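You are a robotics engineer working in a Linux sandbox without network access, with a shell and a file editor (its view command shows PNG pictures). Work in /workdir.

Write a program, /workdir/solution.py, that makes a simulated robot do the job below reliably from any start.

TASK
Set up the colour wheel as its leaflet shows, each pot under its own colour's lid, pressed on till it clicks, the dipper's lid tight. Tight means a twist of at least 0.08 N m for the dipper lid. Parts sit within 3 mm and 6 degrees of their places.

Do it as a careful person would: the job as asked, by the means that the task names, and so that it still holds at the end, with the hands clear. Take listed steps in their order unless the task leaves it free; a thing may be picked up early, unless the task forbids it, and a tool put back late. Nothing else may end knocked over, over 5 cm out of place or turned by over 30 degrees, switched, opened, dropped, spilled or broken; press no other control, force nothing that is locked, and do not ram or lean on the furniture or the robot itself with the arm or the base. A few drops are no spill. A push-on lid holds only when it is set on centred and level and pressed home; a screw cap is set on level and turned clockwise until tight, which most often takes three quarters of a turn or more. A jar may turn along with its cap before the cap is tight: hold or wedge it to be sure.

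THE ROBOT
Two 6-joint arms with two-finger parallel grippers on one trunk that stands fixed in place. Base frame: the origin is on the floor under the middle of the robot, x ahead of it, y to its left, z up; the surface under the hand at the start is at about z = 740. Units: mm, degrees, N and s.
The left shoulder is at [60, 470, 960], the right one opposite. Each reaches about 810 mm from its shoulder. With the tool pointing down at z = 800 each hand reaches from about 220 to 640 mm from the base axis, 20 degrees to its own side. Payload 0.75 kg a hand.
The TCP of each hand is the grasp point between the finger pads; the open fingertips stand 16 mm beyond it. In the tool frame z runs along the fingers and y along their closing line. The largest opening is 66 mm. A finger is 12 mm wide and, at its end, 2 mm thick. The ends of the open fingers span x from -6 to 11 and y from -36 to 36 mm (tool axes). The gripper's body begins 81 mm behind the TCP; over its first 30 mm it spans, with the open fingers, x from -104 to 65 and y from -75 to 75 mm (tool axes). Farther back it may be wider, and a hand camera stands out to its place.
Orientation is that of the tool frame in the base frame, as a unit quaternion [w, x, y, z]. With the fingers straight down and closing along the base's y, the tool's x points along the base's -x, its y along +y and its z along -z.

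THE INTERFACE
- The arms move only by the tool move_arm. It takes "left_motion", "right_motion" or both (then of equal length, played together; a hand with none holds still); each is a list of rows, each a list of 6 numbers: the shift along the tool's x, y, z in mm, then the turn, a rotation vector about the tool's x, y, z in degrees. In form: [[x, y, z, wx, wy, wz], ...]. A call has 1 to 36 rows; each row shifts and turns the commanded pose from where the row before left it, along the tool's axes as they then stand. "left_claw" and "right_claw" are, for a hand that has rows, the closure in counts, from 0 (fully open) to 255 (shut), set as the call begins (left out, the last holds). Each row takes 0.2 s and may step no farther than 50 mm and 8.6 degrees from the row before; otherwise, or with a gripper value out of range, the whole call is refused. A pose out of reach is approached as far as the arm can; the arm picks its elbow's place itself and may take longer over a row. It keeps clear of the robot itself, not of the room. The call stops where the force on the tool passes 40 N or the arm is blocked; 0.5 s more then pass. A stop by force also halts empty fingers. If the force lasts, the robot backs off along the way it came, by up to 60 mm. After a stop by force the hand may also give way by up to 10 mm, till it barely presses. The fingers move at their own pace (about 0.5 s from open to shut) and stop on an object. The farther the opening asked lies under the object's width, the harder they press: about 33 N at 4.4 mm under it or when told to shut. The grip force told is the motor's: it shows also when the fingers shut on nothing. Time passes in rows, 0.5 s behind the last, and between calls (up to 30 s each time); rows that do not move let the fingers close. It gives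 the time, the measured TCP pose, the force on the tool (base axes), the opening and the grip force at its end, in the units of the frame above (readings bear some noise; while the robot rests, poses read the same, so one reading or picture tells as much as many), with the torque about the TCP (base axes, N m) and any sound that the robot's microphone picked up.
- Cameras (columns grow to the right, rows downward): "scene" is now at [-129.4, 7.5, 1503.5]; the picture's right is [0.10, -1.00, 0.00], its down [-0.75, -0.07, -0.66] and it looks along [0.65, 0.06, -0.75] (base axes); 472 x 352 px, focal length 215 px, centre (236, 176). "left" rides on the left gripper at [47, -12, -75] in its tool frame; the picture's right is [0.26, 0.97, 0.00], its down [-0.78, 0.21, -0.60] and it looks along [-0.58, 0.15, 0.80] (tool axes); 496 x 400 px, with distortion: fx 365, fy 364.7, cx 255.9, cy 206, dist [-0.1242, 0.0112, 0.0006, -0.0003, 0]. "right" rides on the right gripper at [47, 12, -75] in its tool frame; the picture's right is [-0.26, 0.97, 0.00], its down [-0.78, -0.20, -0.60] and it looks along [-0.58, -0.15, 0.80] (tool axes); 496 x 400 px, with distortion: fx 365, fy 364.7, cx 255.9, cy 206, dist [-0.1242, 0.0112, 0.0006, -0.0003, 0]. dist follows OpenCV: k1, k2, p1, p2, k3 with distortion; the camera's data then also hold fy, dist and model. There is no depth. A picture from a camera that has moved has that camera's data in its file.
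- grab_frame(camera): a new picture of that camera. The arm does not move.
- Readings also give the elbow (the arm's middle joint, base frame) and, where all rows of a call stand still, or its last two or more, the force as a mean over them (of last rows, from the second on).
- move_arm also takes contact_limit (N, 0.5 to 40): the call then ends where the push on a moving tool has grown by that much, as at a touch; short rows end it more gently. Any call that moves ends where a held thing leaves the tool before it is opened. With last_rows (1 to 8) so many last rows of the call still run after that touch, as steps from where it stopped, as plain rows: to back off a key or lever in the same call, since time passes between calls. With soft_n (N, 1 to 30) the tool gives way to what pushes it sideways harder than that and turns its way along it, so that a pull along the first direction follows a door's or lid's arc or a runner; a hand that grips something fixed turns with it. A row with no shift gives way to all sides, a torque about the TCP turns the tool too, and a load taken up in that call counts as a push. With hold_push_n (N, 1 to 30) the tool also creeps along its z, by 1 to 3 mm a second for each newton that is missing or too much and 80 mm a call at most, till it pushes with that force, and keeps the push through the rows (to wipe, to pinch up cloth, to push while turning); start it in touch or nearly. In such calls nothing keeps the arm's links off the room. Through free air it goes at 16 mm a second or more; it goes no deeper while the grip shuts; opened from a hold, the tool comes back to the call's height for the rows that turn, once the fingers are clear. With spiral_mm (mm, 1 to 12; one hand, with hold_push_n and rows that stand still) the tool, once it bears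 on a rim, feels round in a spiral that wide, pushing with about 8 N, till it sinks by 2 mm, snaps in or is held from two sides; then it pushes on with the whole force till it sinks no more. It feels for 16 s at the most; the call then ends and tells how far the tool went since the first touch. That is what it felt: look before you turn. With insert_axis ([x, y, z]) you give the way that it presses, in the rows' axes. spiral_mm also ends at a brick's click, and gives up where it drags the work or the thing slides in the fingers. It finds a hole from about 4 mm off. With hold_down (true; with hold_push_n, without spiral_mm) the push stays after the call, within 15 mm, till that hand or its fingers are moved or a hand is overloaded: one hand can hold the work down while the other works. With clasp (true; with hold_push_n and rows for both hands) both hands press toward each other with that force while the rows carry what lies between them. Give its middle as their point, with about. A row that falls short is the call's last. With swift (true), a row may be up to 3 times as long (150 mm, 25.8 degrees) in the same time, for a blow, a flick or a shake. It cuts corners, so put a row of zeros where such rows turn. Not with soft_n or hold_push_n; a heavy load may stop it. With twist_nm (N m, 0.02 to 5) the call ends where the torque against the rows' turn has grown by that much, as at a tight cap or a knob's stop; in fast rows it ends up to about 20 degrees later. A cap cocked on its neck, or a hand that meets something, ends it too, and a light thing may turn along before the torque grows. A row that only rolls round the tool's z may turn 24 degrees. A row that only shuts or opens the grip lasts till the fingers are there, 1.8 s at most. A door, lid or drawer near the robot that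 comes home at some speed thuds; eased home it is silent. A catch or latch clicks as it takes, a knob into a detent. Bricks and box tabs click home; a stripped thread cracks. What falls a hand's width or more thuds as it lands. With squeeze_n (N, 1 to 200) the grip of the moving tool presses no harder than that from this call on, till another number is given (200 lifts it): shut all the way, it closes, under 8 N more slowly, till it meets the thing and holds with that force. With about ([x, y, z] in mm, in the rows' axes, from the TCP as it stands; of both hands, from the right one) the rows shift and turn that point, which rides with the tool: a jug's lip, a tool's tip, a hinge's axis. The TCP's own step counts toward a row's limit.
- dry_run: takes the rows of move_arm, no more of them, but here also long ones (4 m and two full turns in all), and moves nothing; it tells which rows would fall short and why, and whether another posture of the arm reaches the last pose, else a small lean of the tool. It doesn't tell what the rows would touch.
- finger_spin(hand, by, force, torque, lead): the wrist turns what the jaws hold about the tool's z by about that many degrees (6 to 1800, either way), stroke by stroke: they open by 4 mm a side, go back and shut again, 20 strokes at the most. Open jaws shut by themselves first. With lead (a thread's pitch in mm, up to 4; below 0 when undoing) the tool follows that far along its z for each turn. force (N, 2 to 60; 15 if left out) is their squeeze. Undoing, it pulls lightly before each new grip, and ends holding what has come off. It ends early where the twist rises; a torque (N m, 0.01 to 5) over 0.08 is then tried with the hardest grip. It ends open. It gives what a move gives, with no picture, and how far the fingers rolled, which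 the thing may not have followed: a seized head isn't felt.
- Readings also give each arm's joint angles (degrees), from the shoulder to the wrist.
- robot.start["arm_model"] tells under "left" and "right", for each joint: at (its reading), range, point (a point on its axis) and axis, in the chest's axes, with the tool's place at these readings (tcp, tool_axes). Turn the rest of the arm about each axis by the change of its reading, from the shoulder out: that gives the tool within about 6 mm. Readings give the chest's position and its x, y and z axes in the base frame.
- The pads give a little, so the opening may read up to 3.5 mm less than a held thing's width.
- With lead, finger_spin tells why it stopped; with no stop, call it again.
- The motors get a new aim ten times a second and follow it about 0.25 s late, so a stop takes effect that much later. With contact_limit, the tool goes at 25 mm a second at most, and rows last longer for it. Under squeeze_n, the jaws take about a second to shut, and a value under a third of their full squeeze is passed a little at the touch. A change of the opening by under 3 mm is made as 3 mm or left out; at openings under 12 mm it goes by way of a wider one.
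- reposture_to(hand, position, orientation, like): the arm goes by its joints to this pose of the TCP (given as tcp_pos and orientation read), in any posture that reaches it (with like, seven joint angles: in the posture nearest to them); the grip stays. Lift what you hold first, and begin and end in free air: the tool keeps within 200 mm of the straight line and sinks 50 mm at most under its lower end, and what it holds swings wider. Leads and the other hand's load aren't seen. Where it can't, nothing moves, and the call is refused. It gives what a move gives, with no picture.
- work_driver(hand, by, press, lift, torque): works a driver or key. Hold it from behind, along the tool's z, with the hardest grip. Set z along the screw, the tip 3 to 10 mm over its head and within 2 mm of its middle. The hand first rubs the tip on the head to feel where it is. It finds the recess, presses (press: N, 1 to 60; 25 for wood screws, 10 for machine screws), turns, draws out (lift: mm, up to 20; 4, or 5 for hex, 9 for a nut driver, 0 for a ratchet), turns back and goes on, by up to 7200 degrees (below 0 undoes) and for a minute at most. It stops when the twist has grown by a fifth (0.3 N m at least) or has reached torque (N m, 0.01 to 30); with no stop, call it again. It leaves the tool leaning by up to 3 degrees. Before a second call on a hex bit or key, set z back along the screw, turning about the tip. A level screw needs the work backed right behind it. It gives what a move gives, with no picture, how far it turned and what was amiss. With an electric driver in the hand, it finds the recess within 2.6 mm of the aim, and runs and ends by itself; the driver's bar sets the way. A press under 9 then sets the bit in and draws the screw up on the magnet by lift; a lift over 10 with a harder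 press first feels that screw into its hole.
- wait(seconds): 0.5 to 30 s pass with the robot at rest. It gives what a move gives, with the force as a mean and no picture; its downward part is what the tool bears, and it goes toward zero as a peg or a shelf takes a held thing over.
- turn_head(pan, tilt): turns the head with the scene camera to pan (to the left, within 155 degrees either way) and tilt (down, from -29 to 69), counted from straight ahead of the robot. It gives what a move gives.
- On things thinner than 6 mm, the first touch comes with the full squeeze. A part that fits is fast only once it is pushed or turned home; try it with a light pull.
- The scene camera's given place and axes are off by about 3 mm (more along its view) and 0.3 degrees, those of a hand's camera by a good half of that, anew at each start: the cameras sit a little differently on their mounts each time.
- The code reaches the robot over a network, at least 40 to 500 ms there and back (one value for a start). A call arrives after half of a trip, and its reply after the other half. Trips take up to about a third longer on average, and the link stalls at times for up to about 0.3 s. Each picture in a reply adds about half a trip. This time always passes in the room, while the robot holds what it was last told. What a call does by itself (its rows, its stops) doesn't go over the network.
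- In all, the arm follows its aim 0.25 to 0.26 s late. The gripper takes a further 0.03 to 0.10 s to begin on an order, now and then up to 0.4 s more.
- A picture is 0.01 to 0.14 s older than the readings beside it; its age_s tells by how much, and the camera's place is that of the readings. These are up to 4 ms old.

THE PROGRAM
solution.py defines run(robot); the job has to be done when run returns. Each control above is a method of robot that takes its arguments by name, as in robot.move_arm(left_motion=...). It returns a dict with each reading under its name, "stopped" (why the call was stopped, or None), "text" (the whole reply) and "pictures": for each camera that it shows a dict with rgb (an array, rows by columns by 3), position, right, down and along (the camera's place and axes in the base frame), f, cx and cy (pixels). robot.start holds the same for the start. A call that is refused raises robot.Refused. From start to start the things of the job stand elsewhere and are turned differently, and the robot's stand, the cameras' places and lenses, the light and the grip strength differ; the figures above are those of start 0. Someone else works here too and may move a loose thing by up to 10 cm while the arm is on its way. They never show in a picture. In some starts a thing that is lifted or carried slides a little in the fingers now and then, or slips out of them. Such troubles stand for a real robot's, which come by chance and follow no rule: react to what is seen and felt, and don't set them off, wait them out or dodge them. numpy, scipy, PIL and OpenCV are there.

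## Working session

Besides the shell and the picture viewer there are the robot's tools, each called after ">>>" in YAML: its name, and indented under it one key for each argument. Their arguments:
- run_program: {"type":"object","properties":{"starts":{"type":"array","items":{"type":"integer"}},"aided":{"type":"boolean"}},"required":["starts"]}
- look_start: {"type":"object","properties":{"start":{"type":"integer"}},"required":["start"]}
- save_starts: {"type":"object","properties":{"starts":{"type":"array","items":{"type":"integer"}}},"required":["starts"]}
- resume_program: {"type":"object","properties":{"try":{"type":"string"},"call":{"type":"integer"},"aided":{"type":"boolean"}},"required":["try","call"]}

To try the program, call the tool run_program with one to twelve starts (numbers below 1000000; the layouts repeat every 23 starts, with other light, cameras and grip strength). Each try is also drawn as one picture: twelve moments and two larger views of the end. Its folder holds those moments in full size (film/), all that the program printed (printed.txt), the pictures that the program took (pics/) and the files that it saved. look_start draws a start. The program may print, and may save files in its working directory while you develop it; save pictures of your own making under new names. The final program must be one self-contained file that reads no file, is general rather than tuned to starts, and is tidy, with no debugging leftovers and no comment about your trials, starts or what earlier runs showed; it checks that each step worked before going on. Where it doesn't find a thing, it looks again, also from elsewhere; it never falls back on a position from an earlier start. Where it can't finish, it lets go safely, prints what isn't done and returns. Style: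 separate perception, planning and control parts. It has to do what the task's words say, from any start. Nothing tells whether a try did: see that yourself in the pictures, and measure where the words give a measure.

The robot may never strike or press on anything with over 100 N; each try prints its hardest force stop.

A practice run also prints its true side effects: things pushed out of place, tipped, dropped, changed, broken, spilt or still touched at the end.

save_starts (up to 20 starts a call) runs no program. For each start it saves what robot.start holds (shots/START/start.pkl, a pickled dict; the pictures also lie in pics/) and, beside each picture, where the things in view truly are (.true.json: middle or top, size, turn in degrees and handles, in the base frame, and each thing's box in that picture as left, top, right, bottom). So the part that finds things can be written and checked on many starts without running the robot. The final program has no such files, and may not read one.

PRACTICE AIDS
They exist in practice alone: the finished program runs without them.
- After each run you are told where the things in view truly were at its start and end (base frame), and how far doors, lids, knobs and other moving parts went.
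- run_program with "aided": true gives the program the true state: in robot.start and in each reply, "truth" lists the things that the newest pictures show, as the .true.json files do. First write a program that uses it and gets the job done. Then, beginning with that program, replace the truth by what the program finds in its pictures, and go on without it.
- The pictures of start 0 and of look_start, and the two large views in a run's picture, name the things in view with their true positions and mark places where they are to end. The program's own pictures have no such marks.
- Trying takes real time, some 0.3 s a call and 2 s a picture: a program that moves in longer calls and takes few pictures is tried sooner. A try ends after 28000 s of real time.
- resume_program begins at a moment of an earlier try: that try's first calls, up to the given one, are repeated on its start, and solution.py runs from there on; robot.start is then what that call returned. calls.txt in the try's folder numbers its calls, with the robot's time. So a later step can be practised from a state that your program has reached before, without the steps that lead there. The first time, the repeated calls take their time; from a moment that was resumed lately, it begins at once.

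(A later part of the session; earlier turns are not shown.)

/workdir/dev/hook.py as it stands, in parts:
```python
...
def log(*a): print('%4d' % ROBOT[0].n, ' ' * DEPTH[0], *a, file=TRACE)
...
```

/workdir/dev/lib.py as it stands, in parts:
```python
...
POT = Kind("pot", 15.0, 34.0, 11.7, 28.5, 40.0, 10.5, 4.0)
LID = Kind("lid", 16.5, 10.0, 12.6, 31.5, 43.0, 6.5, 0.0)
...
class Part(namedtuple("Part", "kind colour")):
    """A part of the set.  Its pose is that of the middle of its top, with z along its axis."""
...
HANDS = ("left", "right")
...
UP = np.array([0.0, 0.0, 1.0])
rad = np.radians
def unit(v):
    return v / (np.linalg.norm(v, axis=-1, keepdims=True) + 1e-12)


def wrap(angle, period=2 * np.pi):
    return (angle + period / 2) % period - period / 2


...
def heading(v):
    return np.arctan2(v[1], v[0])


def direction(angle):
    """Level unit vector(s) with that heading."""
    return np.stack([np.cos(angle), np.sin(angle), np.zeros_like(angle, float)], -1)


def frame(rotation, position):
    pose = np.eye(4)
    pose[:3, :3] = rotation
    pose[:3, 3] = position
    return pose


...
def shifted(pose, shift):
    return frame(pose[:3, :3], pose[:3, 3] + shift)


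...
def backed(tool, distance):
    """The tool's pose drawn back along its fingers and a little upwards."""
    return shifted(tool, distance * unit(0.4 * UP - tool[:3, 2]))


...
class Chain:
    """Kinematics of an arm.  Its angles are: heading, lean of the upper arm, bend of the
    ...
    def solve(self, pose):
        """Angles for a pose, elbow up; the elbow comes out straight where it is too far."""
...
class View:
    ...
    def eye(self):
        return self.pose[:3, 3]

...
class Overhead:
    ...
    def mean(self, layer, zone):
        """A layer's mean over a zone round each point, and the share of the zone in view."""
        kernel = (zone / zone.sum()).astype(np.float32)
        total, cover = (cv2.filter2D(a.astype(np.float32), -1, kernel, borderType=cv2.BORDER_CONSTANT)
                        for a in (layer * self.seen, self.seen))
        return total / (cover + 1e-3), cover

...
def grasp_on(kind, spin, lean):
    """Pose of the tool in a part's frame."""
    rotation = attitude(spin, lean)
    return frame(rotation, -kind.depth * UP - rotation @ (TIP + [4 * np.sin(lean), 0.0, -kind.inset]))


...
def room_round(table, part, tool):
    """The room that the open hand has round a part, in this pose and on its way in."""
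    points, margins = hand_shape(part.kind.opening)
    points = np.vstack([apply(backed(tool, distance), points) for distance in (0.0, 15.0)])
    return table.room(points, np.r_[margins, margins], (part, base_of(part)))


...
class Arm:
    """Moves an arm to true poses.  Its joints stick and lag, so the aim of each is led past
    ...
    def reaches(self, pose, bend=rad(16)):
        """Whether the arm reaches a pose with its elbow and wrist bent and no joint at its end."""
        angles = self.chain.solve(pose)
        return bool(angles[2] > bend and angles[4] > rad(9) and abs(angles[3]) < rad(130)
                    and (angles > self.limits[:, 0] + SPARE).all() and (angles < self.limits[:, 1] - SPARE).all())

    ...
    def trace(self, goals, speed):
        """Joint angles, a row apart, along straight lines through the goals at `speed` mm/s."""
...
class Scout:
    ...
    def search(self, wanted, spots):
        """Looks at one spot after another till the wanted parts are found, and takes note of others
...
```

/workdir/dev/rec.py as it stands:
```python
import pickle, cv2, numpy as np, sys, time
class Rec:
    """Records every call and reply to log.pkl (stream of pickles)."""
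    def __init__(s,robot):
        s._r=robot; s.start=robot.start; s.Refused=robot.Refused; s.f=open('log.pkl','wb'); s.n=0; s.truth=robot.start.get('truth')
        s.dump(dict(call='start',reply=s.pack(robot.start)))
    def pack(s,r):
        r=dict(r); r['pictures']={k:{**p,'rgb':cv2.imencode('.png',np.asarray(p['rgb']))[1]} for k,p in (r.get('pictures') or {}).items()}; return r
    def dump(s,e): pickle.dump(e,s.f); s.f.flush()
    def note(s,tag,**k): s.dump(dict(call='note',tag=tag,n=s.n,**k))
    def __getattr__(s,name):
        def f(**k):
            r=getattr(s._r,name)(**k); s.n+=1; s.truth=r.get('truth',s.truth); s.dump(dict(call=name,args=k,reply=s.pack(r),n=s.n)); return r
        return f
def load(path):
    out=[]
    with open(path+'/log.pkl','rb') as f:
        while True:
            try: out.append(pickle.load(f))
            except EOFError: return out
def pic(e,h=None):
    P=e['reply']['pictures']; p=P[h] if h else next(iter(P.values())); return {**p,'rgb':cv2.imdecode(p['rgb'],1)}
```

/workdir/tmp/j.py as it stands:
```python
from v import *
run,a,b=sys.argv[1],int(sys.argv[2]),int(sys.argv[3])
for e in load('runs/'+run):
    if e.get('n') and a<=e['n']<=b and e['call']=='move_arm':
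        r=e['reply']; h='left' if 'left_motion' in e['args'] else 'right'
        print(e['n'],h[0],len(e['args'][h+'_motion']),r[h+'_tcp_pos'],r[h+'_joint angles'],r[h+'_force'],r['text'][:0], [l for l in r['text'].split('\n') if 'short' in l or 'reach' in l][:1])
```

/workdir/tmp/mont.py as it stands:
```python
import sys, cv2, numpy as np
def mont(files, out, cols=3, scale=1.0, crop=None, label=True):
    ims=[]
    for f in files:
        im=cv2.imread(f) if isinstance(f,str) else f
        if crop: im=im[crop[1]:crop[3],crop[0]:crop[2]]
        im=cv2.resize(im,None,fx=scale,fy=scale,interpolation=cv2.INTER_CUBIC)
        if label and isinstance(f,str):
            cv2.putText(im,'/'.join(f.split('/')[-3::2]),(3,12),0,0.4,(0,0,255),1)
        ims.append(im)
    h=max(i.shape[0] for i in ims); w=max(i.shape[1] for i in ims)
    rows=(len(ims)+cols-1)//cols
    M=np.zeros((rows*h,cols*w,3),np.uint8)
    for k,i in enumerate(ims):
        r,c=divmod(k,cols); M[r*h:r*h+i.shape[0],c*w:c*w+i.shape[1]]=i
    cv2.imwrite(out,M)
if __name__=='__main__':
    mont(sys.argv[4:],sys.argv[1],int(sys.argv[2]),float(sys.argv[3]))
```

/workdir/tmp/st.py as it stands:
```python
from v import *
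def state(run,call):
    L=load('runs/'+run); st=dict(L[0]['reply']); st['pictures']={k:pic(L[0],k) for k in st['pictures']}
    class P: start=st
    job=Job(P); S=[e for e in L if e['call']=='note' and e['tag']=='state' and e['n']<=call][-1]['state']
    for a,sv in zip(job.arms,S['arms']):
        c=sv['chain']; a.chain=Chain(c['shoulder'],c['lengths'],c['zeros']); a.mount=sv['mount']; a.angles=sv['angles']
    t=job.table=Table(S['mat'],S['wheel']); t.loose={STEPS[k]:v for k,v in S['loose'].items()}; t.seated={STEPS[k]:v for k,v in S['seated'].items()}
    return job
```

```bash
cd /workdir && cat > tmp/k5.py <<'E'
from st import *
job=state('025_start11',90); t=job.table; part=Part(POT,'orange'); print(t.loose[part][:3,3],t.mat[:3,3],t.wheel[:3,3])
for arm in job.arms:
    print(arm.hand,arm.chain.shoulder,arm.chain.lengths,np.degrees(arm.chain.zeros),arm.read_chain.shoulder, np.degrees(arm.limits[1]))
    s=heading(t.loose[part][:3,3]-arm.chain.shoulder)
    for lean in range(20,75,5):
        tool=t.loose[part]@grasp_on(POT,s,rad(lean)); print('  ',lean,np.degrees(arm.chain.solve(tool)).round(1),np.degrees(arm.chain.solve(backed(tool,50))).round(1)[1:3],round(room_round(t,part,tool),1))
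E
python3 tmp/k5.py; python3 - <<'E'
import json,glob
for s in range(23):
    T={}
    for c in ('scene','left','right'):
        for e in json.load(open('/workdir/shots/%d/pics/000_%s.true.json'%(s,c)))['things']: T[e['name']]=e
    import numpy as np
    far=sorted(((min(np.hypot(e['centre'][0]-60,e['centre'][1]-y) for y in (470,-470)),n) for n,e in T.items() if 'pot' in n or 'dipper' in n),reverse=True)[:2]
    w=T['colour wheel disc']['centre']
    print(s,[(round(d),n,T[n]['centre'][:2]) for d,n in far],'yellow seat',round(min(np.hypot(w[0]+68-60,w[1]-y) for y in (470,-470))))
E
```

```text
[661.97 -16.18 786.01] [562.33 -35.04 752.02] [517.27 -34.69 769.06]
left [ 59.85 472.64 958.84] [304.86 299.27 199.84] [ 1.38 -0.26 -0.45 -3.04 -0.17 -2.2 ] [ 59.9 470.  960. ] [-92.79  81.21]
   20 [-40.5  88.8   0.5   3.   71.6   2.2] [84.8  0.5] 18.7
   25 [-40.5  89.3   0.5   3.   66.1   2.2] [85.3  0.5] 28.8
   30 [-40.5  90.    0.5   3.   60.4   2.2] [85.9  0.5] 37.6
   35 [-40.5  90.8   0.5   3.   54.6   2.2] [86.8  0.5] 29.0
   40 [-40.5  91.8   0.5   3.   48.6   2.2] [87.8  0.5] 20.1
   45 [-40.5  92.9   0.5   3.   42.5   2.2] [85.3  7.8] 11.1
   50 [-40.5  94.2   0.5   3.   36.3   2.2] [77.  27.6] 2.8
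   55 [-40.5  95.6   0.5   3.   29.9   2.2] [73.9 37.2] 1.3
   60 [-40.5  89.9  15.    3.   16.    2.2] [72.4 43.8] -1.0
   65 [-40.5  87.6  23.    3.1   5.3   2.2] [72.  48.6] -1.0
   70 [ -40.5   87.2   27.2  183.     3.9 -177.8] [72.5 52. ] -1.0
right [  59.92 -472.68  957.8 ] [304.18 299.34 199.98] [-1.77  0.04 -1.07  6.4  -1.33  3.41] [  59.9 -470.   960. ] [-92.78  81.22]
   20 [38.9 88.4  1.1 -6.4 72.9 -3.4] [84.3  1.1] 19.5
   25 [38.9 88.9  1.1 -6.4 67.4 -3.4] [84.7  1.1] 29.9
   30 [38.9 89.6  1.1 -6.4 61.7 -3.4] [85.4  1.1] 40.4
   35 [38.9 90.4  1.1 -6.4 55.9 -3.4] [86.2  1.1] 51.0
   40 [38.9 91.4  1.1 -6.4 49.9 -3.4] [81.  13.6] 61.5
   45 [38.9 92.6  1.1 -6.4 43.7 -3.4] [73.6 31.2] 66.6
   50 [38.9 86.3 16.3 -6.4 29.7 -3.4] [70.2 41. ] 59.6
   55 [38.9 82.3 27.3 -6.4 17.7 -3.4] [68.4 48.2] 50.4
   60 [38.9 80.7 33.7 -6.4  7.9 -3.4] [67.6 53.6] -1.0
   65 [  38.9   80.3   38.  -186.3    3.6  176.5] [67.6 57.6] -1.0
   70 [  38.9   80.7   40.7 -186.4   11.8  176.6] [68.4 60.6] -1.0
0 [(695, 'pink paint pot', [653.0, 107.0]), (676, 'red pot lid', [645.0, -132.0])] yellow seat 661
1 [(668, 'red pot lid', [654.0, -165.0]), (655, 'orange paint pot', [651.0, 188.0])] yellow seat 693
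2 [(689, 'purple pot lid', [647.0, -109.0]), (673, 'pink paint pot', [657.0, 160.0])] yellow seat 661
3 [(692, 'purple pot lid', [665.0, -135.0]), (674, 'pink paint pot', [629.0, 108.0])] yellow seat 673
4 [(688, 'pink paint pot', [661.0, 135.0]), (640, 'water dipper', [651.0, 225.0])] yellow seat 673
5 [(693, 'pink paint pot', [664.0, 131.0]), (650, 'purple pot lid', [647.0, -191.0])] yellow seat 693
6 [(696, 'pink paint pot', [666.0, -128.0]), (655, 'orange paint pot', [655.0, -197.0])] yellow seat 614
7 [(665, 'pink paint pot', [623.0, 117.0]), (640, 'orange paint pot', [630.0, 178.0])] yellow seat 677
8 [(690, 'pink paint pot', [619.0, 66.0]), (629, 'purple pot lid', [643.0, -233.0])] yellow seat 642
9 [(743, 'orange paint pot', [660.0, 31.0]), (650, 'pink paint pot', [625.0, 149.0])] yellow seat 683
10 [(691, 'pink paint pot', [623.0, 69.0]), (664, 'red pot lid', [667.0, -201.0])] yellow seat 642
11 [(743, 'orange paint pot', [653.0, -22.0]), (682, 'pink paint pot', [630.0, 95.0])] yellow seat 673
12 [(658, 'pink paint pot', [655.0, -189.0]), (654, 'orange paint pot', [582.0, 76.0])] yellow seat 621
13 [(697, 'pink paint pot', [645.0, 91.0]), (673, 'orange paint pot', [654.0, 154.0])] yellow seat 673
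14 [(681, 'red pot lid', [641.0, -115.0]), (669, 'pink paint pot', [665.0, 184.0])] yellow seat 661
15 [(660, 'orange paint pot', [640.0, 154.0]), (630, 'pink paint pot', [632.0, 207.0])] yellow seat 693
16 [(691, 'pink paint pot', [663.0, 133.0]), (673, 'red pot lid', [621.0, -98.0])] yellow seat 661
17 [(724, 'purple pot lid', [664.0, -70.0]), (679, 'pink paint pot', [646.0, 127.0])] yellow seat 673
18 [(667, 'purple pot lid', [650.0, -159.0]), (666, 'orange paint pot', [633.0, 131.0])] yellow seat 673
19 [(675, 'red pot lid', [660.0, -160.0]), (647, 'pink paint pot', [635.0, 173.0])] yellow seat 690
20 [(746, 'orange paint pot', [662.0, -29.0]), (688, 'pink paint pot', [645.0, -108.0])] yellow seat 614
21 [(730, 'orange paint pot', [669.0, 68.0]), (713, 'purple pot lid', [666.0, -95.0])] yellow seat 679
22 [(701, 'pink paint pot', [655.0, -100.0]), (687, 'water dipper', [640.0, 101.0])] yellow seat 614
```

```bash
cd /workdir && for r in 025_start9 021_start20 025_start21 025_start17; do echo == $r; grep "plan orange pot\|plan purple lid" runs/$r/trace.txt | cut -c1-160; done; n=$(grep "plan orange pot" runs/025_start9/trace.txt | head -1 | awk '{print $1}'); python3 tmp/j.py 025_start9 $n $((n+12)); sed -n "/plan orange pot/,+12p" runs/025_start9/trace.txt | head -14 | cut -c1-180
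```

```text
== 025_start9
 290    plan orange pot [660.5  31.5 785.9]<0.1@-42 Move(19.8 L lean 50 goal [355.1   1.9 774. ]<0.0@0)
 308    plan orange pot [356.1   0.3 774. ]<0.0@-28 Move(0.4 R lean 22 goal None)
 733    plan purple lid [ 563.5 -196.1  762. ]<0.0@-90 Move(0.0 R lean 8 goal None)
== 021_start20
 278    plan orange pot [663.9 -32.  785.9]<0.1@-9 Move(21.1 R lean 55 goal [ 347.8 -101.5  774. ]<0.0@0)
 296    plan orange pot [ 350.  -103.9  774. ]<0.0@2 Move(0.1 R lean 8 goal None)
 622    plan purple lid [ 574.5 -322.5  761.9]<0.0@-40 Move(0.0 R lean 0 goal None)
== 025_start21
 276    plan orange pot [673.   70.7 786. ]<0.0@155 Move(20.0 L lean 50 goal [357.5 123.3 774. ]<0.0@0)
 294    plan orange pot [360.3 122.  774. ]<0.0@-74 Move(4.9 R lean 31 goal None)
 683    plan purple lid [672.9 -91.7 762. ]<0.0@-50 Move(11.7 R lean 45 goal [307.5 123.5 750. ]<0.0@0)
 701    plan purple lid [309.1 125.  750. ]<0.0@28 Move(0.0 L lean 8 goal None)
== 025_start17
  82   plan purple lid [668.2 -70.9 762. ]<0.0@-66 Move(13.2 R lean 45 goal [299.1  80.2 750. ]<0.0@0)
 304    plan orange pot [596.4 144.5 786. ]<0.0@160 Move(4.6 L lean 16 goal [348.9   0.1 774. ]<0.0@0)
 309    plan orange pot [578.4  90.2 786. ]<0.0@145 Move(4.7 L lean 22 goal [348.9   0.1 774. ]<0.0@0)
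 326    plan orange pot [349.2   0.9 774. ]<0.0@147 Move(0.3 R lean 22 goal None)
 607    plan purple lid [301.1  80.5 750. ]<0.0@9 Move(0.0 R lean 16 goal None)
291 l 8 [631.0, 50.9, 839.3] [35.2, 54.9, 0.0, 57.6, 11.8, 18.4, -14.3] [-5.7, 4.7, 1.8]  []
292 l 3 [630.1, 50.8, 825.5] [35.2, 56.2, 0.0, 57.6, 13.2, 17.5, -15.7] [-4.4, 2.3, 1.1]  []
294 l 7 [654.7, 30.1, 787.3] [35.4, 69.9, 0.0, 37.7, 9.8, 23.3, -12.2] [-8.8, 5.9, 2.5]  []
295 l 1 [654.5, 30.9, 788.7] [35.3, 69.9, 0.0, 37.1, 9.8, 24.7, -11.8] [3.4, -2.0, -2.5]  []
296 l 4 [654.9, 31.1, 789.5] [35.3, 69.8, 0.0, 37.0, 10.0, 24.7, -12.3] [-1.9, 0.0, -1.3]  []
297 l 6 [654.1, 31.6, 853.4] [35.3, 63.4, 0.0, 37.2, 7.9, 31.5, -9.9] [1.0, 0.4, -2.7]  []
298 l 18 [372.5, 17.3, 861.4] [40.1, 53.0, 0.0, 55.9, 46.8, 85.3, -110.3] [-1.4, 1.1, 0.4]  []
299 l 4 [373.3, 15.9, 822.3] [40.1, 56.9, 0.0, 56.2, 47.5, 82.3, -113.9] [-5.8, 4.6, 1.4]  []
301 l 8 [352.7, -1.3, 783.0] [43.6, 59.5, 0.0, 57.5, 45.9, 76.3, -113.8] [-3.8, 5.3, 1.8]  []
302 l 2 [355.7, 0.5, 777.8] [43.3, 60.1, 0.0, 57.3, 45.9, 75.9, -114.4] [-3.9, 2.6, 1.6]  []
 290    plan orange pot [660.5  31.5 785.9]<0.1@-42 Move(19.8 L lean 50 goal [355.1   1.9 774. ]<0.0@0)
 293    < recognise orange pot [660.5  31.5 785.9]<0.1@-42 = [661.2  31.7 785.9]<0.1@-50 ([660.0, 31.0, 769.0], 0, 68.0)
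 295    < settle L [657.   35.3 788.2]<130.1@-40 [ 3.2  0.  16.5] = [ 0.7  0.9 -0.2]
 296    < pick L orange pot [-4.3  3.6  2.3]<130.0@-40 = True
 296    > set_down L [355.1   1.9 774. ]<0.0@0
 300     < recognise orange pot [371.3  14.  820. ]<0.8@163 = [375.5  18.1 821.6]<3.0@51 ([372.0, 14.0, 805.0], 1, -32.0)
 300     < hover L [359.    5.1 778.1]<131.0@-141 = 
 301     < settle L [354.7   0.8 783. ]<134.4@-141 [26.4 -0.2 24.5] = [-0.2  0.9 -1.2]
 302     < lower L [354.7   0.8 776.5]<134.4@-141 = 2.44
 305     < let_go L pot = None
 305    < set_down = None
 305   < carry = None
 305   > carry orange pot
 308    plan orange pot [356.1   0.3 774. ]<0.0@-28 Move(0.4 R lean 22 goal None)
```

```bash
cd /workdir && cat > tmp/k6.py <<'E'
from v import *
import pickle
D=pickle.load(open('tmp/seatings.pkl','rb'))
for kind,lim in (('pot',5),('lid',3)):
    rows=[]
    for r in D:
        if r['kind']!=kind: continue
        est=np.array(r['est']); t=r['tool'][0]; A=np.degrees(np.array(r['angles']))
        sh=np.array([60,470 if r['hand']=='left' else -470,0]); fw=unit((r['seat'][:3,3]-sh)*[1,1,0]); B=np.array([fw,np.cross(UP,fw),UP])
        h=(POT if kind=='pot' else LID).height; z=est[:,2]-h/2-(769 if kind=='pot' else 791)
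        e=(est-r['seat'][:3,3])@B.T
        true,ts=np.array(r['true']),np.array(r['true_seat'])
        k=[i for i in range(len(est)) if z[i]>0.5]
        perc=B@((true[k]-ts[k]-est[k]).mean(0)+r['seat'][:3,3])
        rows.append(np.r_[r['short'],e[-2,:2],z[-2],e[-1,:2],z[-1],perc[:2],(A[-1]-A[-2])[[0,1,2,4]],np.degrees(np.arccos(-t[2,2]))])
    rows=np.array(rows); ok=rows[:,0]<lim
    print(kind,'short | before F L z | after F L z | perc F L | dq0 dq1 dq2 dq4 | lean')
    for name,m in (('ok',ok),('jam',~ok)): print(' ',name,m.sum(),rows[m].mean(0),'\n        ',rows[m].std(0))
    tot=rows[:,1]+rows[:,7]
    for lo,hi in ((-9,-0.7),(-0.7,-0.2),(-0.2,0.3),(0.3,0.8),(0.8,1.3),(1.3,9)):
        m=(tot>lo)&(tot<=hi); print('   true F before in',lo,hi,m.sum(),'jam rate %.2f'%(~ok[m]).mean())
    for lo,hi in ((-9,-3),(-3,-2),(-2,-1),(-1,0),(0,9)):
        m=(rows[:,3]>lo)&(rows[:,3]<=hi); print('   z before in',lo,hi,m.sum(),'jam rate %.2f'%(~ok[m]).mean())
E
python3 tmp/k6.py 2>&1 | grep -v Warn
```

```text
pot short | before F L z | after F L z | perc F L | dq0 dq1 dq2 dq4 | lean
  ok 79 [  0.28  -0.24   0.04  -2.17   0.03   0.06 -10.6    0.19  -0.09   0.02   0.68   0.42  -1.21  20.08] 
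         [1.2  0.55 0.46 1.16 0.51 0.41 1.8  0.66 0.43 0.1  0.38 0.6  0.57 8.98]
  jam 70 [ 8.66  0.19  0.19 -1.2   1.57  0.15 -1.91  0.86 -0.12  0.02 -0.01  0.29 -0.75 21.15] 
         [1.43 0.62 0.71 1.44 1.03 0.67 1.45 0.78 0.55 0.08 0.3  0.69 0.65 9.15]
   true F before in -9 -0.7 19 jam rate 0.11
   true F before in -0.7 -0.2 20 jam rate 0.20
   true F before in -0.2 0.3 30 jam rate 0.37
   true F before in 0.3 0.8 34 jam rate 0.50
   true F before in 0.8 1.3 20 jam rate 0.65
   true F before in 1.3 9 26 jam rate 0.88
   z before in -9 -3 24 jam rate 0.08
   z before in -3 -2 41 jam rate 0.46
   z before in -2 -1 48 jam rate 0.52
   z before in -1 0 26 jam rate 0.65
   z before in 0 9 10 jam rate 0.70
lid short | before F L z | after F L z | perc F L | dq0 dq1 dq2 dq4 | lean
  ok 75 [ 1.52 -0.24 -0.05 -2.01  0.5  -0.07 -4.24  0.47  0.02 -0.01  0.13  0.26 -0.67 16.93] 
         [0.56 0.58 0.29 0.99 0.68 0.43 0.54 0.42 0.39 0.07 0.24 0.49 0.59 9.48]
  jam 30 [ 4.38  0.17 -0.25 -0.79  1.46 -0.16 -1.36  0.46 -0.02 -0.01  0.01  0.21 -0.65 20.35] 
         [0.81 0.58 0.51 0.9  0.59 0.43 0.88 0.44 0.36 0.07 0.21 0.43 0.49 6.8 ]
   true F before in -9 -0.7 14 jam rate 0.21
   true F before in -0.7 -0.2 10 jam rate 0.30
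   true F before in -0.2 0.3 20 jam rate 0.15
   true F before in 0.3 0.8 32 jam rate 0.25
   true F before in 0.8 1.3 19 jam rate 0.32
   true F before in 1.3 9 10 jam rate 0.70
   z before in -9 -3 14 jam rate 0.07
   z before in -3 -2 25 jam rate 0.00
   z before in -2 -1 35 jam rate 0.29
   z before in -1 0 26 jam rate 0.58
   z before in 0 9 5 jam rate 0.80
```

```bash
cd /workdir && cat > tmp/k7.py <<'E'
from v import *
for a in sys.argv[1:]:
    run,name,n0,n1=a.split(':'); L=load('runs/'+run); print(a)
    for e in L:
        if e['call'] not in('note','start') and int(n0)<=e['n']<=int(n1):
            t=[(t['centre'],t['tilt']) for t in e['reply']['truth'] if t['name']==name]
            h='left' if 'left_motion' in e['args'] else 'right'
            print('  ',e['n'],t,e['reply'].get(h+'_tcp_pos'),e['reply'].get(h+'_force'),e['reply'].get(h+'_gripper_width'))
E
python3 tmp/k7.py "025_start14:red paint pot:256:265" "025_start14:orange paint pot:318:330" "025_start16:pink paint pot:233:243" "025_start3:green paint pot:394:408" "025_start3:orange pot lid:745:758"
```

```text
025_start14:red paint pot:256:265
   256 [([512.0, -9.0, 787.0], 1)] [513.1, -5.8, 810.7] [-2.8, 2.1, -1.5] 28.3
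   257 [([512.0, -9.0, 784.0], 1)] [512.9, -6.1, 807.6] [-8.1, 7.5, 2.5] 28.3
   258 [([513.0, -10.0, 785.0], 3)] [514.5, -7.3, 808.4] [2.7, -1.4, 4.9] 28.3
   259 [([513.0, -10.0, 785.0], 3)] [514.7, -7.5, 808.3] [-9.3, 8.8, 9.7] 28.3
   260 [([512.0, -10.0, 784.0], 3)] [514.1, -6.5, 807.3] [1.8, -4.7, 2.0] 28.3
   261 [([511.0, -9.0, 777.0], 3)] [512.5, -6.1, 800.6] [-4.1, 3.7, 1.5] 28.3
   262 [([511.0, -9.0, 777.0], 4)] [512.8, -6.3, 800.3] [-4.0, 4.1, 1.6] 28.3
   263 [([512.0, -9.0, 780.0], 4)] [513.3, -6.6, 803.9] [-2.8, 2.7, 1.5] 28.3
   264 [([510.0, -7.0, 777.0], 9)] [513.5, -6.9, 804.1] [-5.5, 5.2, 0.7] 40.2
   265 [([510.0, -7.0, 777.0], 9)] [507.0, 5.1, 851.5] [8.0, -7.2, -1.0] 40.2
025_start14:orange paint pot:318:330
   318 [([558.0, 14.0, 838.0], 1)] [558.3, 18.3, 862.3] [-8.6, 6.7, -0.6] 28.3
   319 [([562.0, 14.0, 819.0], 1)] [562.5, 18.5, 842.9] [0.4, -1.1, 1.1] 28.3
   320 [([562.0, 14.0, 819.0], 1)] None None None
   321 [([558.0, 10.0, 786.0], 1)] [558.6, 13.7, 810.6] [-3.3, 3.7, 1.0] 28.3
   322 [([558.0, 10.0, 790.0], 1)] [559.2, 14.6, 814.1] [3.7, -2.9, -1.3] 28.3
   323 [([560.0, 10.0, 786.0], 1)] [561.2, 14.8, 810.8] [7.2, -6.1, -0.9] 28.3
   324 [([558.0, 11.0, 783.0], 1)] [559.0, 15.4, 807.4] [-7.5, 6.6, 1.8] 28.3
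   325 [([559.0, 11.0, 784.0], 1)] [559.9, 14.7, 808.2] [-0.3, 0.2, -0.9] 28.3
   326 [([560.0, 10.0, 784.0], 1)] [560.9, 14.0, 808.3] [-2.8, 3.2, 3.2] 28.3
   327 [([560.0, 9.0, 785.0], 2)] [561.7, 13.5, 808.6] [-0.9, 1.4, 11.9] 28.3
   328 [([559.0, 10.0, 779.0], 3)] [559.9, 14.7, 803.4] [8.6, -8.3, -1.7] 28.3
   329 [([559.0, 10.0, 778.0], 3)] [559.8, 14.2, 802.3] [-5.8, 6.0, 1.3] 28.3
   330 [([559.0, 10.0, 780.0], 3)] [560.0, 13.6, 804.7] [2.6, -2.2, 0.0] 28.3
025_start16:pink paint pot:233:243
   233 [([507.0, 3.0, 783.0], 1)] [509.4, 14.1, 800.4] [-0.6, -0.1, -2.5] 28.4
   234 [([507.0, 3.0, 783.0], 1)] [509.8, 13.8, 801.1] [1.2, -1.0, -3.0] 28.4
   235 [([510.0, 0.0, 786.0], 5)] [512.7, 11.3, 803.7] [-4.8, 5.6, 11.1] 28.4
   236 [([510.0, 0.0, 786.0], 6)] [513.0, 11.1, 803.6] [-7.3, 5.9, 12.6] 28.4
   237 [([510.0, 0.0, 787.0], 7)] [513.6, 11.0, 803.8] [-1.8, 1.9, 11.9] 28.4
   238 [([510.0, 0.0, 786.0], 7)] [513.4, 11.3, 803.5] [-0.1, 0.5, 10.8] 28.4
   239 [([508.0, 2.0, 777.0], 8)] [511.0, 12.9, 794.0] [-1.7, 3.5, 3.5] 28.4
   240 [([508.0, 2.0, 777.0], 8)] [511.0, 12.7, 793.9] [-5.9, 5.9, 2.6] 28.4
   241 [([507.0, 2.0, 777.0], 8)] [510.9, 12.9, 794.0] [-1.1, 1.8, -0.5] 28.4
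   242 [([507.0, 2.0, 777.0], 8)] [511.6, 12.2, 795.3] [0.7, 0.3, -0.1] 40.3
   243 [([507.0, 2.0, 777.0], 8)] [496.7, 23.9, 843.0] [5.2, -5.3, -1.4] 40.3
025_start3:green paint pot:394:408
   394 [([560.0, 6.0, 790.0], 0)] [558.8, 4.3, 809.0] [-0.1, 0.0, -2.1] 28.4
   395 [([559.0, 6.0, 784.0], 0)] [558.2, 4.9, 803.2] [5.9, -5.1, 1.2] 28.4
   396 [([559.0, 6.0, 784.0], 0)] [558.4, 4.9, 803.0] [-7.2, 7.0, 9.8] 28.4
   397 [([560.0, 5.0, 785.0], 5)] [559.9, 2.9, 803.9] [-14.4, 11.8, 9.0] 28.4
   398 [([560.0, 5.0, 785.0], 5)] [559.8, 3.0, 803.9] [3.4, -4.2, 2.9] 28.4
   399 [([560.0, 5.0, 785.0], 5)] [559.5, 3.2, 803.6] [4.3, -4.8, 1.9] 28.4
   400 [([560.0, 6.0, 784.0], 6)] [559.8, 3.1, 803.2] [-11.4, 12.6, 8.7] 28.4
   401 [([561.0, 5.0, 785.0], 11)] [561.3, 1.6, 803.8] [-12.6, 12.5, 8.6] 28.4
   402 [([561.0, 4.0, 785.0], 11)] [561.8, 1.6, 804.0] [-6.3, 5.8, 10.2] 28.4
   403 [([562.0, 5.0, 785.0], 11)] [561.8, 1.6, 804.0] [-1.0, -0.7, 2.5] 28.4
   404 [([562.0, 5.0, 785.0], 11)] [561.7, 2.2, 804.0] [6.9, -6.1, 1.8] 28.4
   405 [([560.0, 6.0, 779.0], 11)] [560.2, 2.9, 798.6] [-5.6, 5.0, 2.8] 28.4
   406 [([561.0, 5.0, 785.0], 11)] [561.1, 2.4, 803.9] [-1.0, 1.5, -0.5] 28.4
   407 [([560.0, 11.0, 778.0], 19)] [562.5, 1.4, 806.8] [0.8, -0.5, 0.6] 39.2
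   408 [([560.0, 11.0, 778.0], 19)] [552.0, 14.6, 853.4] [8.2, -8.6, -0.6] 39.2
025_start3:orange pot lid:745:758
   745 [([559.0, -88.0, 794.0], 2)] [560.0, -93.0, 809.5] [-6.3, -5.7, 1.5] 31.7
   746 [([560.0, -88.0, 794.0], 2)] [560.8, -92.6, 809.7] [5.8, 5.0, 1.8] 31.7
   747 [([561.0, -88.0, 794.0], 5)] [561.8, -92.5, 809.2] [-9.2, -6.8, 3.7] 31.7
   748 [([561.0, -87.0, 794.0], 6)] [562.0, -92.3, 809.2] [2.2, 0.5, 0.9] 31.7
   749 [([560.0, -88.0, 793.0], 6)] [561.1, -92.7, 808.3] [6.9, 4.8, 0.6] 31.7
   750 [([560.0, -88.0, 792.0], 6)] [560.5, -92.8, 807.3] [7.6, 6.1, -0.1] 31.7
   751 [([560.0, -90.0, 792.0], 6)] [560.4, -94.5, 807.3] [3.3, 3.7, 1.3] 31.7
   752 [([561.0, -89.0, 792.0], 6)] [561.9, -94.0, 807.3] [-7.1, -4.8, 1.8] 31.7
   753 [([561.0, -88.0, 792.0], 6)] [562.0, -92.7, 806.8] [-5.6, -4.5, 4.0] 31.7
   754 [([562.0, -87.0, 792.0], 6)] [562.2, -92.1, 807.0] [7.3, 5.6, 0.9] 31.7
   755 [([561.0, -87.0, 792.0], 6)] [562.2, -92.1, 807.0] [7.6, 6.3, -0.2] 31.7
   756 [([562.0, -87.0, 796.0], 6)] [562.4, -91.5, 810.8] [-6.7, -5.3, 0.4] 31.7
   757 [([563.0, -87.0, 792.0], 21)] [564.5, -91.3, 811.2] [-0.5, -0.5, -0.4] 42.8
   758 [([563.0, -87.0, 792.0], 21)] [557.5, -98.0, 859.1] [7.5, 5.3, -1.7] 42.8
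```

```bash
cd /workdir && cat > tmp/k8.py <<'E'
from v import *
import glob,re
rows={}
for run in sorted(glob.glob('runs/025_*')):
    L=load(run); R={e['n']:e for e in L if e['call'] not in('note','start')}
    T=open(run+'/trace.txt').read().split('\n')
    for i,l in enumerate(T):
        if '< let_go' in l and ('lower' in T[i-1] or 'wiggle' in T[i-1]):
            n=int(T[i-1][:5]); h='left' if 'let_go L' in l else 'right'; kind=l.split('let_go ')[1][2:].split(' =')[0]
            p=[np.array(R[k]['reply'][h+'_tcp_pos']) for k in (n,n+1,n+2)]
            sh=np.array([60,470 if h=='left' else -470,0]); fw=unit((p[0]-sh)*[1,1,0]); B=np.array([fw,np.cross(UP,fw),UP])
            key=(kind,'wig' if 'wiggle' in T[i-1] else 'seat' if re.search(r'@-?\d+ [\d.]+ = ',T[i-1]) else 'down')
            rows.setdefault(key,[]).append(np.r_[float(T[i-1].split('= ')[1]),B@(p[1]-p[0]),B@(p[2]-p[1])])
for k,r in sorted(rows.items()):
    r=np.array(r); print(k,len(r),'short | relax F L z | open F L z\n   ',r.mean(0),'\n   ',r.std(0),'\n   ',r.max(0))
E
python3 tmp/k8.py
```

```text
('dipper', 'down') 1 short | relax F L z | open F L z
    [-0.13 -0.54  0.49  1.8   0.22 -0.    0.3 ] 
    [0. 0. 0. 0. 0. 0. 0.] 
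    [-0.13 -0.54  0.49  1.8   0.22 -0.    0.3 ]
('dipper', 'seat') 9 short | relax F L z | open F L z
    [ 6.21  0.3   0.14  0.6  -0.21  0.42 -0.5 ] 
    [3.31 0.9  0.19 1.66 0.4  0.42 2.02] 
    [9.1  2.4  0.45 5.   0.2  1.35 1.4 ]
('dipper', 'wig') 3 short | relax F L z | open F L z
    [ 4.86  0.18 -0.09  0.67  0.12 -0.04  0.17] 
    [2.52 0.33 0.25 0.45 0.6  0.11 2.04] 
    [8.24 0.42 0.16 1.2  0.71 0.09 2.7 ]
('dipper lid', 'down') 2 short | relax F L z | open F L z
    [ 0.88 -0.38 -0.58 -0.5  -1.09 -0.52  0.  ] 
    [0.24 0.3  0.31 0.1  0.28 0.11 0.1 ] 
    [ 1.12 -0.08 -0.27 -0.4  -0.81 -0.41  0.1 ]
('dipper lid', 'wig') 12 short | relax F L z | open F L z
    [ 1.27 -0.12  0.01  0.15 -0.01 -0.35  0.26] 
    [0.29 0.19 0.1  0.46 0.4  0.34 0.34] 
    [1.79 0.14 0.21 1.6  0.57 0.01 1.2 ]
('lid', 'down') 15 short | relax F L z | open F L z
    [ 0.84 -0.44 -0.21 -0.    0.34 -0.16  0.37] 
    [1.   0.54 0.33 0.6  0.83 0.41 0.39] 
    [2.74 0.36 0.4  1.5  1.48 0.69 1.7 ]
('lid', 'seat') 67 short | relax F L z | open F L z
    [ 1.62 -0.   -0.09  0.35  0.12 -0.15  0.07] 
    [0.68 0.49 0.22 1.09 0.59 0.41 0.89] 
    [3.34 2.17 0.51 5.9  1.35 0.9  2.6 ]
('lid', 'wig') 21 short | relax F L z | open F L z
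    [ 2.14  0.06 -0.03  0.59  0.33 -0.3   0.58] 
    [0.53 0.48 0.42 1.26 0.7  0.41 0.97] 
    [2.96 1.14 0.99 3.8  1.8  0.33 3.7 ]
('pot', 'down') 36 short | relax F L z | open F L z
    [ 0.51 -0.16  0.15  0.02  0.13  0.16  0.33] 
    [1.02 0.51 0.35 0.63 0.62 0.37 0.46] 
    [2.44 1.19 1.24 1.7  1.64 1.19 1.6 ]
('pot', 'seat') 50 short | relax F L z | open F L z
    [ 0.4  -0.06  0.03  0.41  0.29  0.12  0.23] 
    [1.41 0.29 0.31 1.21 0.85 0.43 0.84] 
    [6.52 0.83 0.54 4.7  2.2  1.26 3.1 ]
('pot', 'wig') 44 short | relax F L z | open F L z
    [ 1.18  0.17  0.01  0.69  0.37 -0.04  0.35] 
    [1.53 0.34 0.24 1.39 0.88 0.35 1.  ] 
    [5.07 1.15 0.51 5.3  2.97 0.96 2.9 ]
```

```bash
cd /workdir && cat > tmp/k9.py <<'E'
from v import *
import glob,pickle,os
from rec import load
def first_state(run):
    with open(run+'/log.pkl','rb') as f:
        start=pickle.load(f); truth=None
        while True:
            try: e=pickle.load(f)
            except EOFError: return None
            if e['call']=='note' and e['tag']=='state': return start,e['state'],truth
            if e['call']!='note':
                for t in e['reply'].get('truth') or []:
                    if t['name']=='colour wheel disc': truth=t['centre']
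C=[]
for run in sorted(glob.glob('runs/01[4-9]_*')+glob.glob('runs/02[15]_*')):
    if not os.path.exists(run+'/log.pkl'): continue
    r=first_state(run)
    if r and r[2]: C.append((run,)+r)
pickle.dump(C,open('tmp/calibs.pkl','wb')); print(len(C))
E
python3 tmp/k9.py; cat > tmp/k10.py <<'E'
from v import *
import pickle
C=pickle.load(open('tmp/calibs.pkl','rb'))
def arms_of(c):
    run,e,S,truth=c; st=dict(e['reply']); st['pictures']={k:pic(e,k) for k in st['pictures']}
    class P: start=st
    arms=[Arm(P,h) for h in HANDS]
    for a,sv in zip(arms,S['arms']): k=sv['chain']; a.chain=Chain(k['shoulder'],k['lengths'],k['zeros']); a.mount=sv['mount']
    return arms,(S['wheel'][:3,3]-truth)*[1,1,0]
def g(kind,spin,lean,short,up=0): return shifted(grasp_on(kind,spin,lean),-short*direction(spin)+up*UP)
if __name__=='__main__':
  V=[(50,0,0),(53,0,0),(55,0,0),(57,0,0),(55,4,0),(55,8,0),(57,8,0),(59,8,0),(57,8,2),(57,10,0)]
  R=[]
  for c in C:
    arms,off=arms_of(c)
    for a in arms:
        d=direction(-a.side*rad(37)); row=[]
        for lean,short,up in V:
            best=0
            for r in np.arange(700,790,1.0):
                p=frame(np.eye(3),np.array([60,470*a.side,786])+r*d+off)
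                if a.reaches(p@g(POT,heading(p[:3,3]-a.chain.shoulder),rad(lean),short,up)): best=r
            row.append(best)
        R.append(row)
  R=np.array(R)
  for v,col in zip(V,R.T): print(v,'zero',(col==0).sum(),np.percentile(col[col>0],[0,5,20,50,95]))
E
python3 tmp/k10.py
```

```text
30
(50, 0, 0) zero 0 [733.   736.95 739.   743.5  747.  ]
(53, 0, 0) zero 0 [737.   740.95 744.   748.   751.  ]
(55, 0, 0) zero 0 [740. 743. 746. 750. 754.]
(57, 0, 0) zero 3 [742.  745.  748.  752.  755.2]
(55, 4, 0) zero 0 [744. 747. 750. 754. 758.]
(55, 8, 0) zero 0 [748. 751. 754. 758. 762.]
(57, 8, 0) zero 3 [750.  753.  756.  760.  763.2]
(59, 8, 0) zero 48 [751.   751.55 754.2  756.5  760.8 ]
(57, 8, 2) zero 0 [750.   754.   757.   761.   764.05]
(57, 10, 0) zero 3 [752.  755.  758.  762.  765.2]
```

```bash
cd /workdir && cat > tmp/k11.py <<'E'
from v import *
import glob,re
for run in sorted(glob.glob('runs/025_*')+glob.glob('runs/021_*')):
    L=[e for e in load(run) if e['call'] not in('note','start')]
    out=[];tot=0
    for a,e in zip(L,L[1:]):
        if 'twist_nm' in e['args']:
            g=lambda e,n:[t for t in e['reply']['truth'] if t['name']==n]
            d=lambda n:(wrap(g(e,n)[0]['yaw']-g(a,n)[0]['yaw'],360) if g(e,n) and g(a,n) else np.nan)
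            h='left' if 'left_motion' in e['args'] else 'right'
            out.append('%.0f'%d('dipper lid')+('*(dip %.0f wheel %.0f M %.2f>%.2f row %s)'%(d('water dipper'),d('colour wheel disc'),a['reply'][h+'_moment'][2],e['reply'][h+'_moment'][2],re.search(r'row (\d+)',e['reply']['stopped'])[1]) if e['reply']['stopped'] else '')); tot+=d('dipper lid'); last=e
    if out: print(run[5:],' '.join(out),'total',tot)
print(last['reply']['stopped'])
E
python3 tmp/k11.py
```

```text
021_start0 nan nan nan nan nan nan*(dip -2 wheel 0 M 0.07>-0.14 row 18) total nan
021_start13 nan nan nan nan nan nan nan*(dip 0 wheel 0 M 0.01>-0.05 row 3) total nan
021_start20 nan nan nan nan nan nan nan*(dip 1 wheel 0 M 0.03>-0.06 row 3) total nan
021_start21 nan nan nan nan nan nan*(dip -2 wheel 0 M 0.11>-0.07 row 18) total nan
021_start22 nan nan nan nan nan nan*(dip -1 wheel 0 M -0.02>-0.06 row 18) total nan
021_start7 nan nan nan nan nan nan nan*(dip 2 wheel 0 M 0.10>-0.02 row 3) total nan
021_start8 nan nan nan nan nan nan nan*(dip 1 wheel 0 M 0.03>-0.02 row 3) total nan
025_start1 nan nan nan nan nan nan*(dip -2 wheel 0 M 0.03>-0.18 row 18) total nan
025_start11 nan nan nan nan nan nan*(dip -2 wheel 0 M 0.07>0.10 row 18) total nan
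025_start12 nan nan nan nan nan nan nan*(dip 1 wheel 0 M 0.04>-0.12 row 3) total nan
025_start14 nan nan nan nan nan nan nan*(dip 3 wheel 0 M 0.03>-0.05 row 3) total nan
025_start15 nan nan nan nan nan nan nan*(dip 0 wheel 0 M 0.00>-0.05 row 3) total nan
025_start16 nan nan nan nan nan nan*(dip -3 wheel 0 M 0.08>0.11 row 18) total nan
025_start17 nan nan nan nan nan nan nan*(dip 2 wheel 0 M 0.00>-0.03 row 3) total nan
025_start21 nan nan nan nan nan nan nan*(dip 4 wheel 0 M 0.16>-0.09 row 3) total nan
025_start3 nan nan nan nan nan nan nan*(dip 0 wheel 0 M -0.06>-0.03 row 3) total nan
025_start4 nan nan nan nan nan nan nan*(dip -1 wheel 0 M -0.01>-0.02 row 4) total nan
025_start5 nan nan nan nan nan nan*(dip -1 wheel 0 M -0.01>0.03 row 18) total nan
025_start9 nan nan nan nan nan nan nan*(dip 0 wheel 0 M -0.03>-0.02 row 3) total nan
stopped in row 3 (right hand): the torque grew by the amount asked; the commanded pose is now the measured one
```

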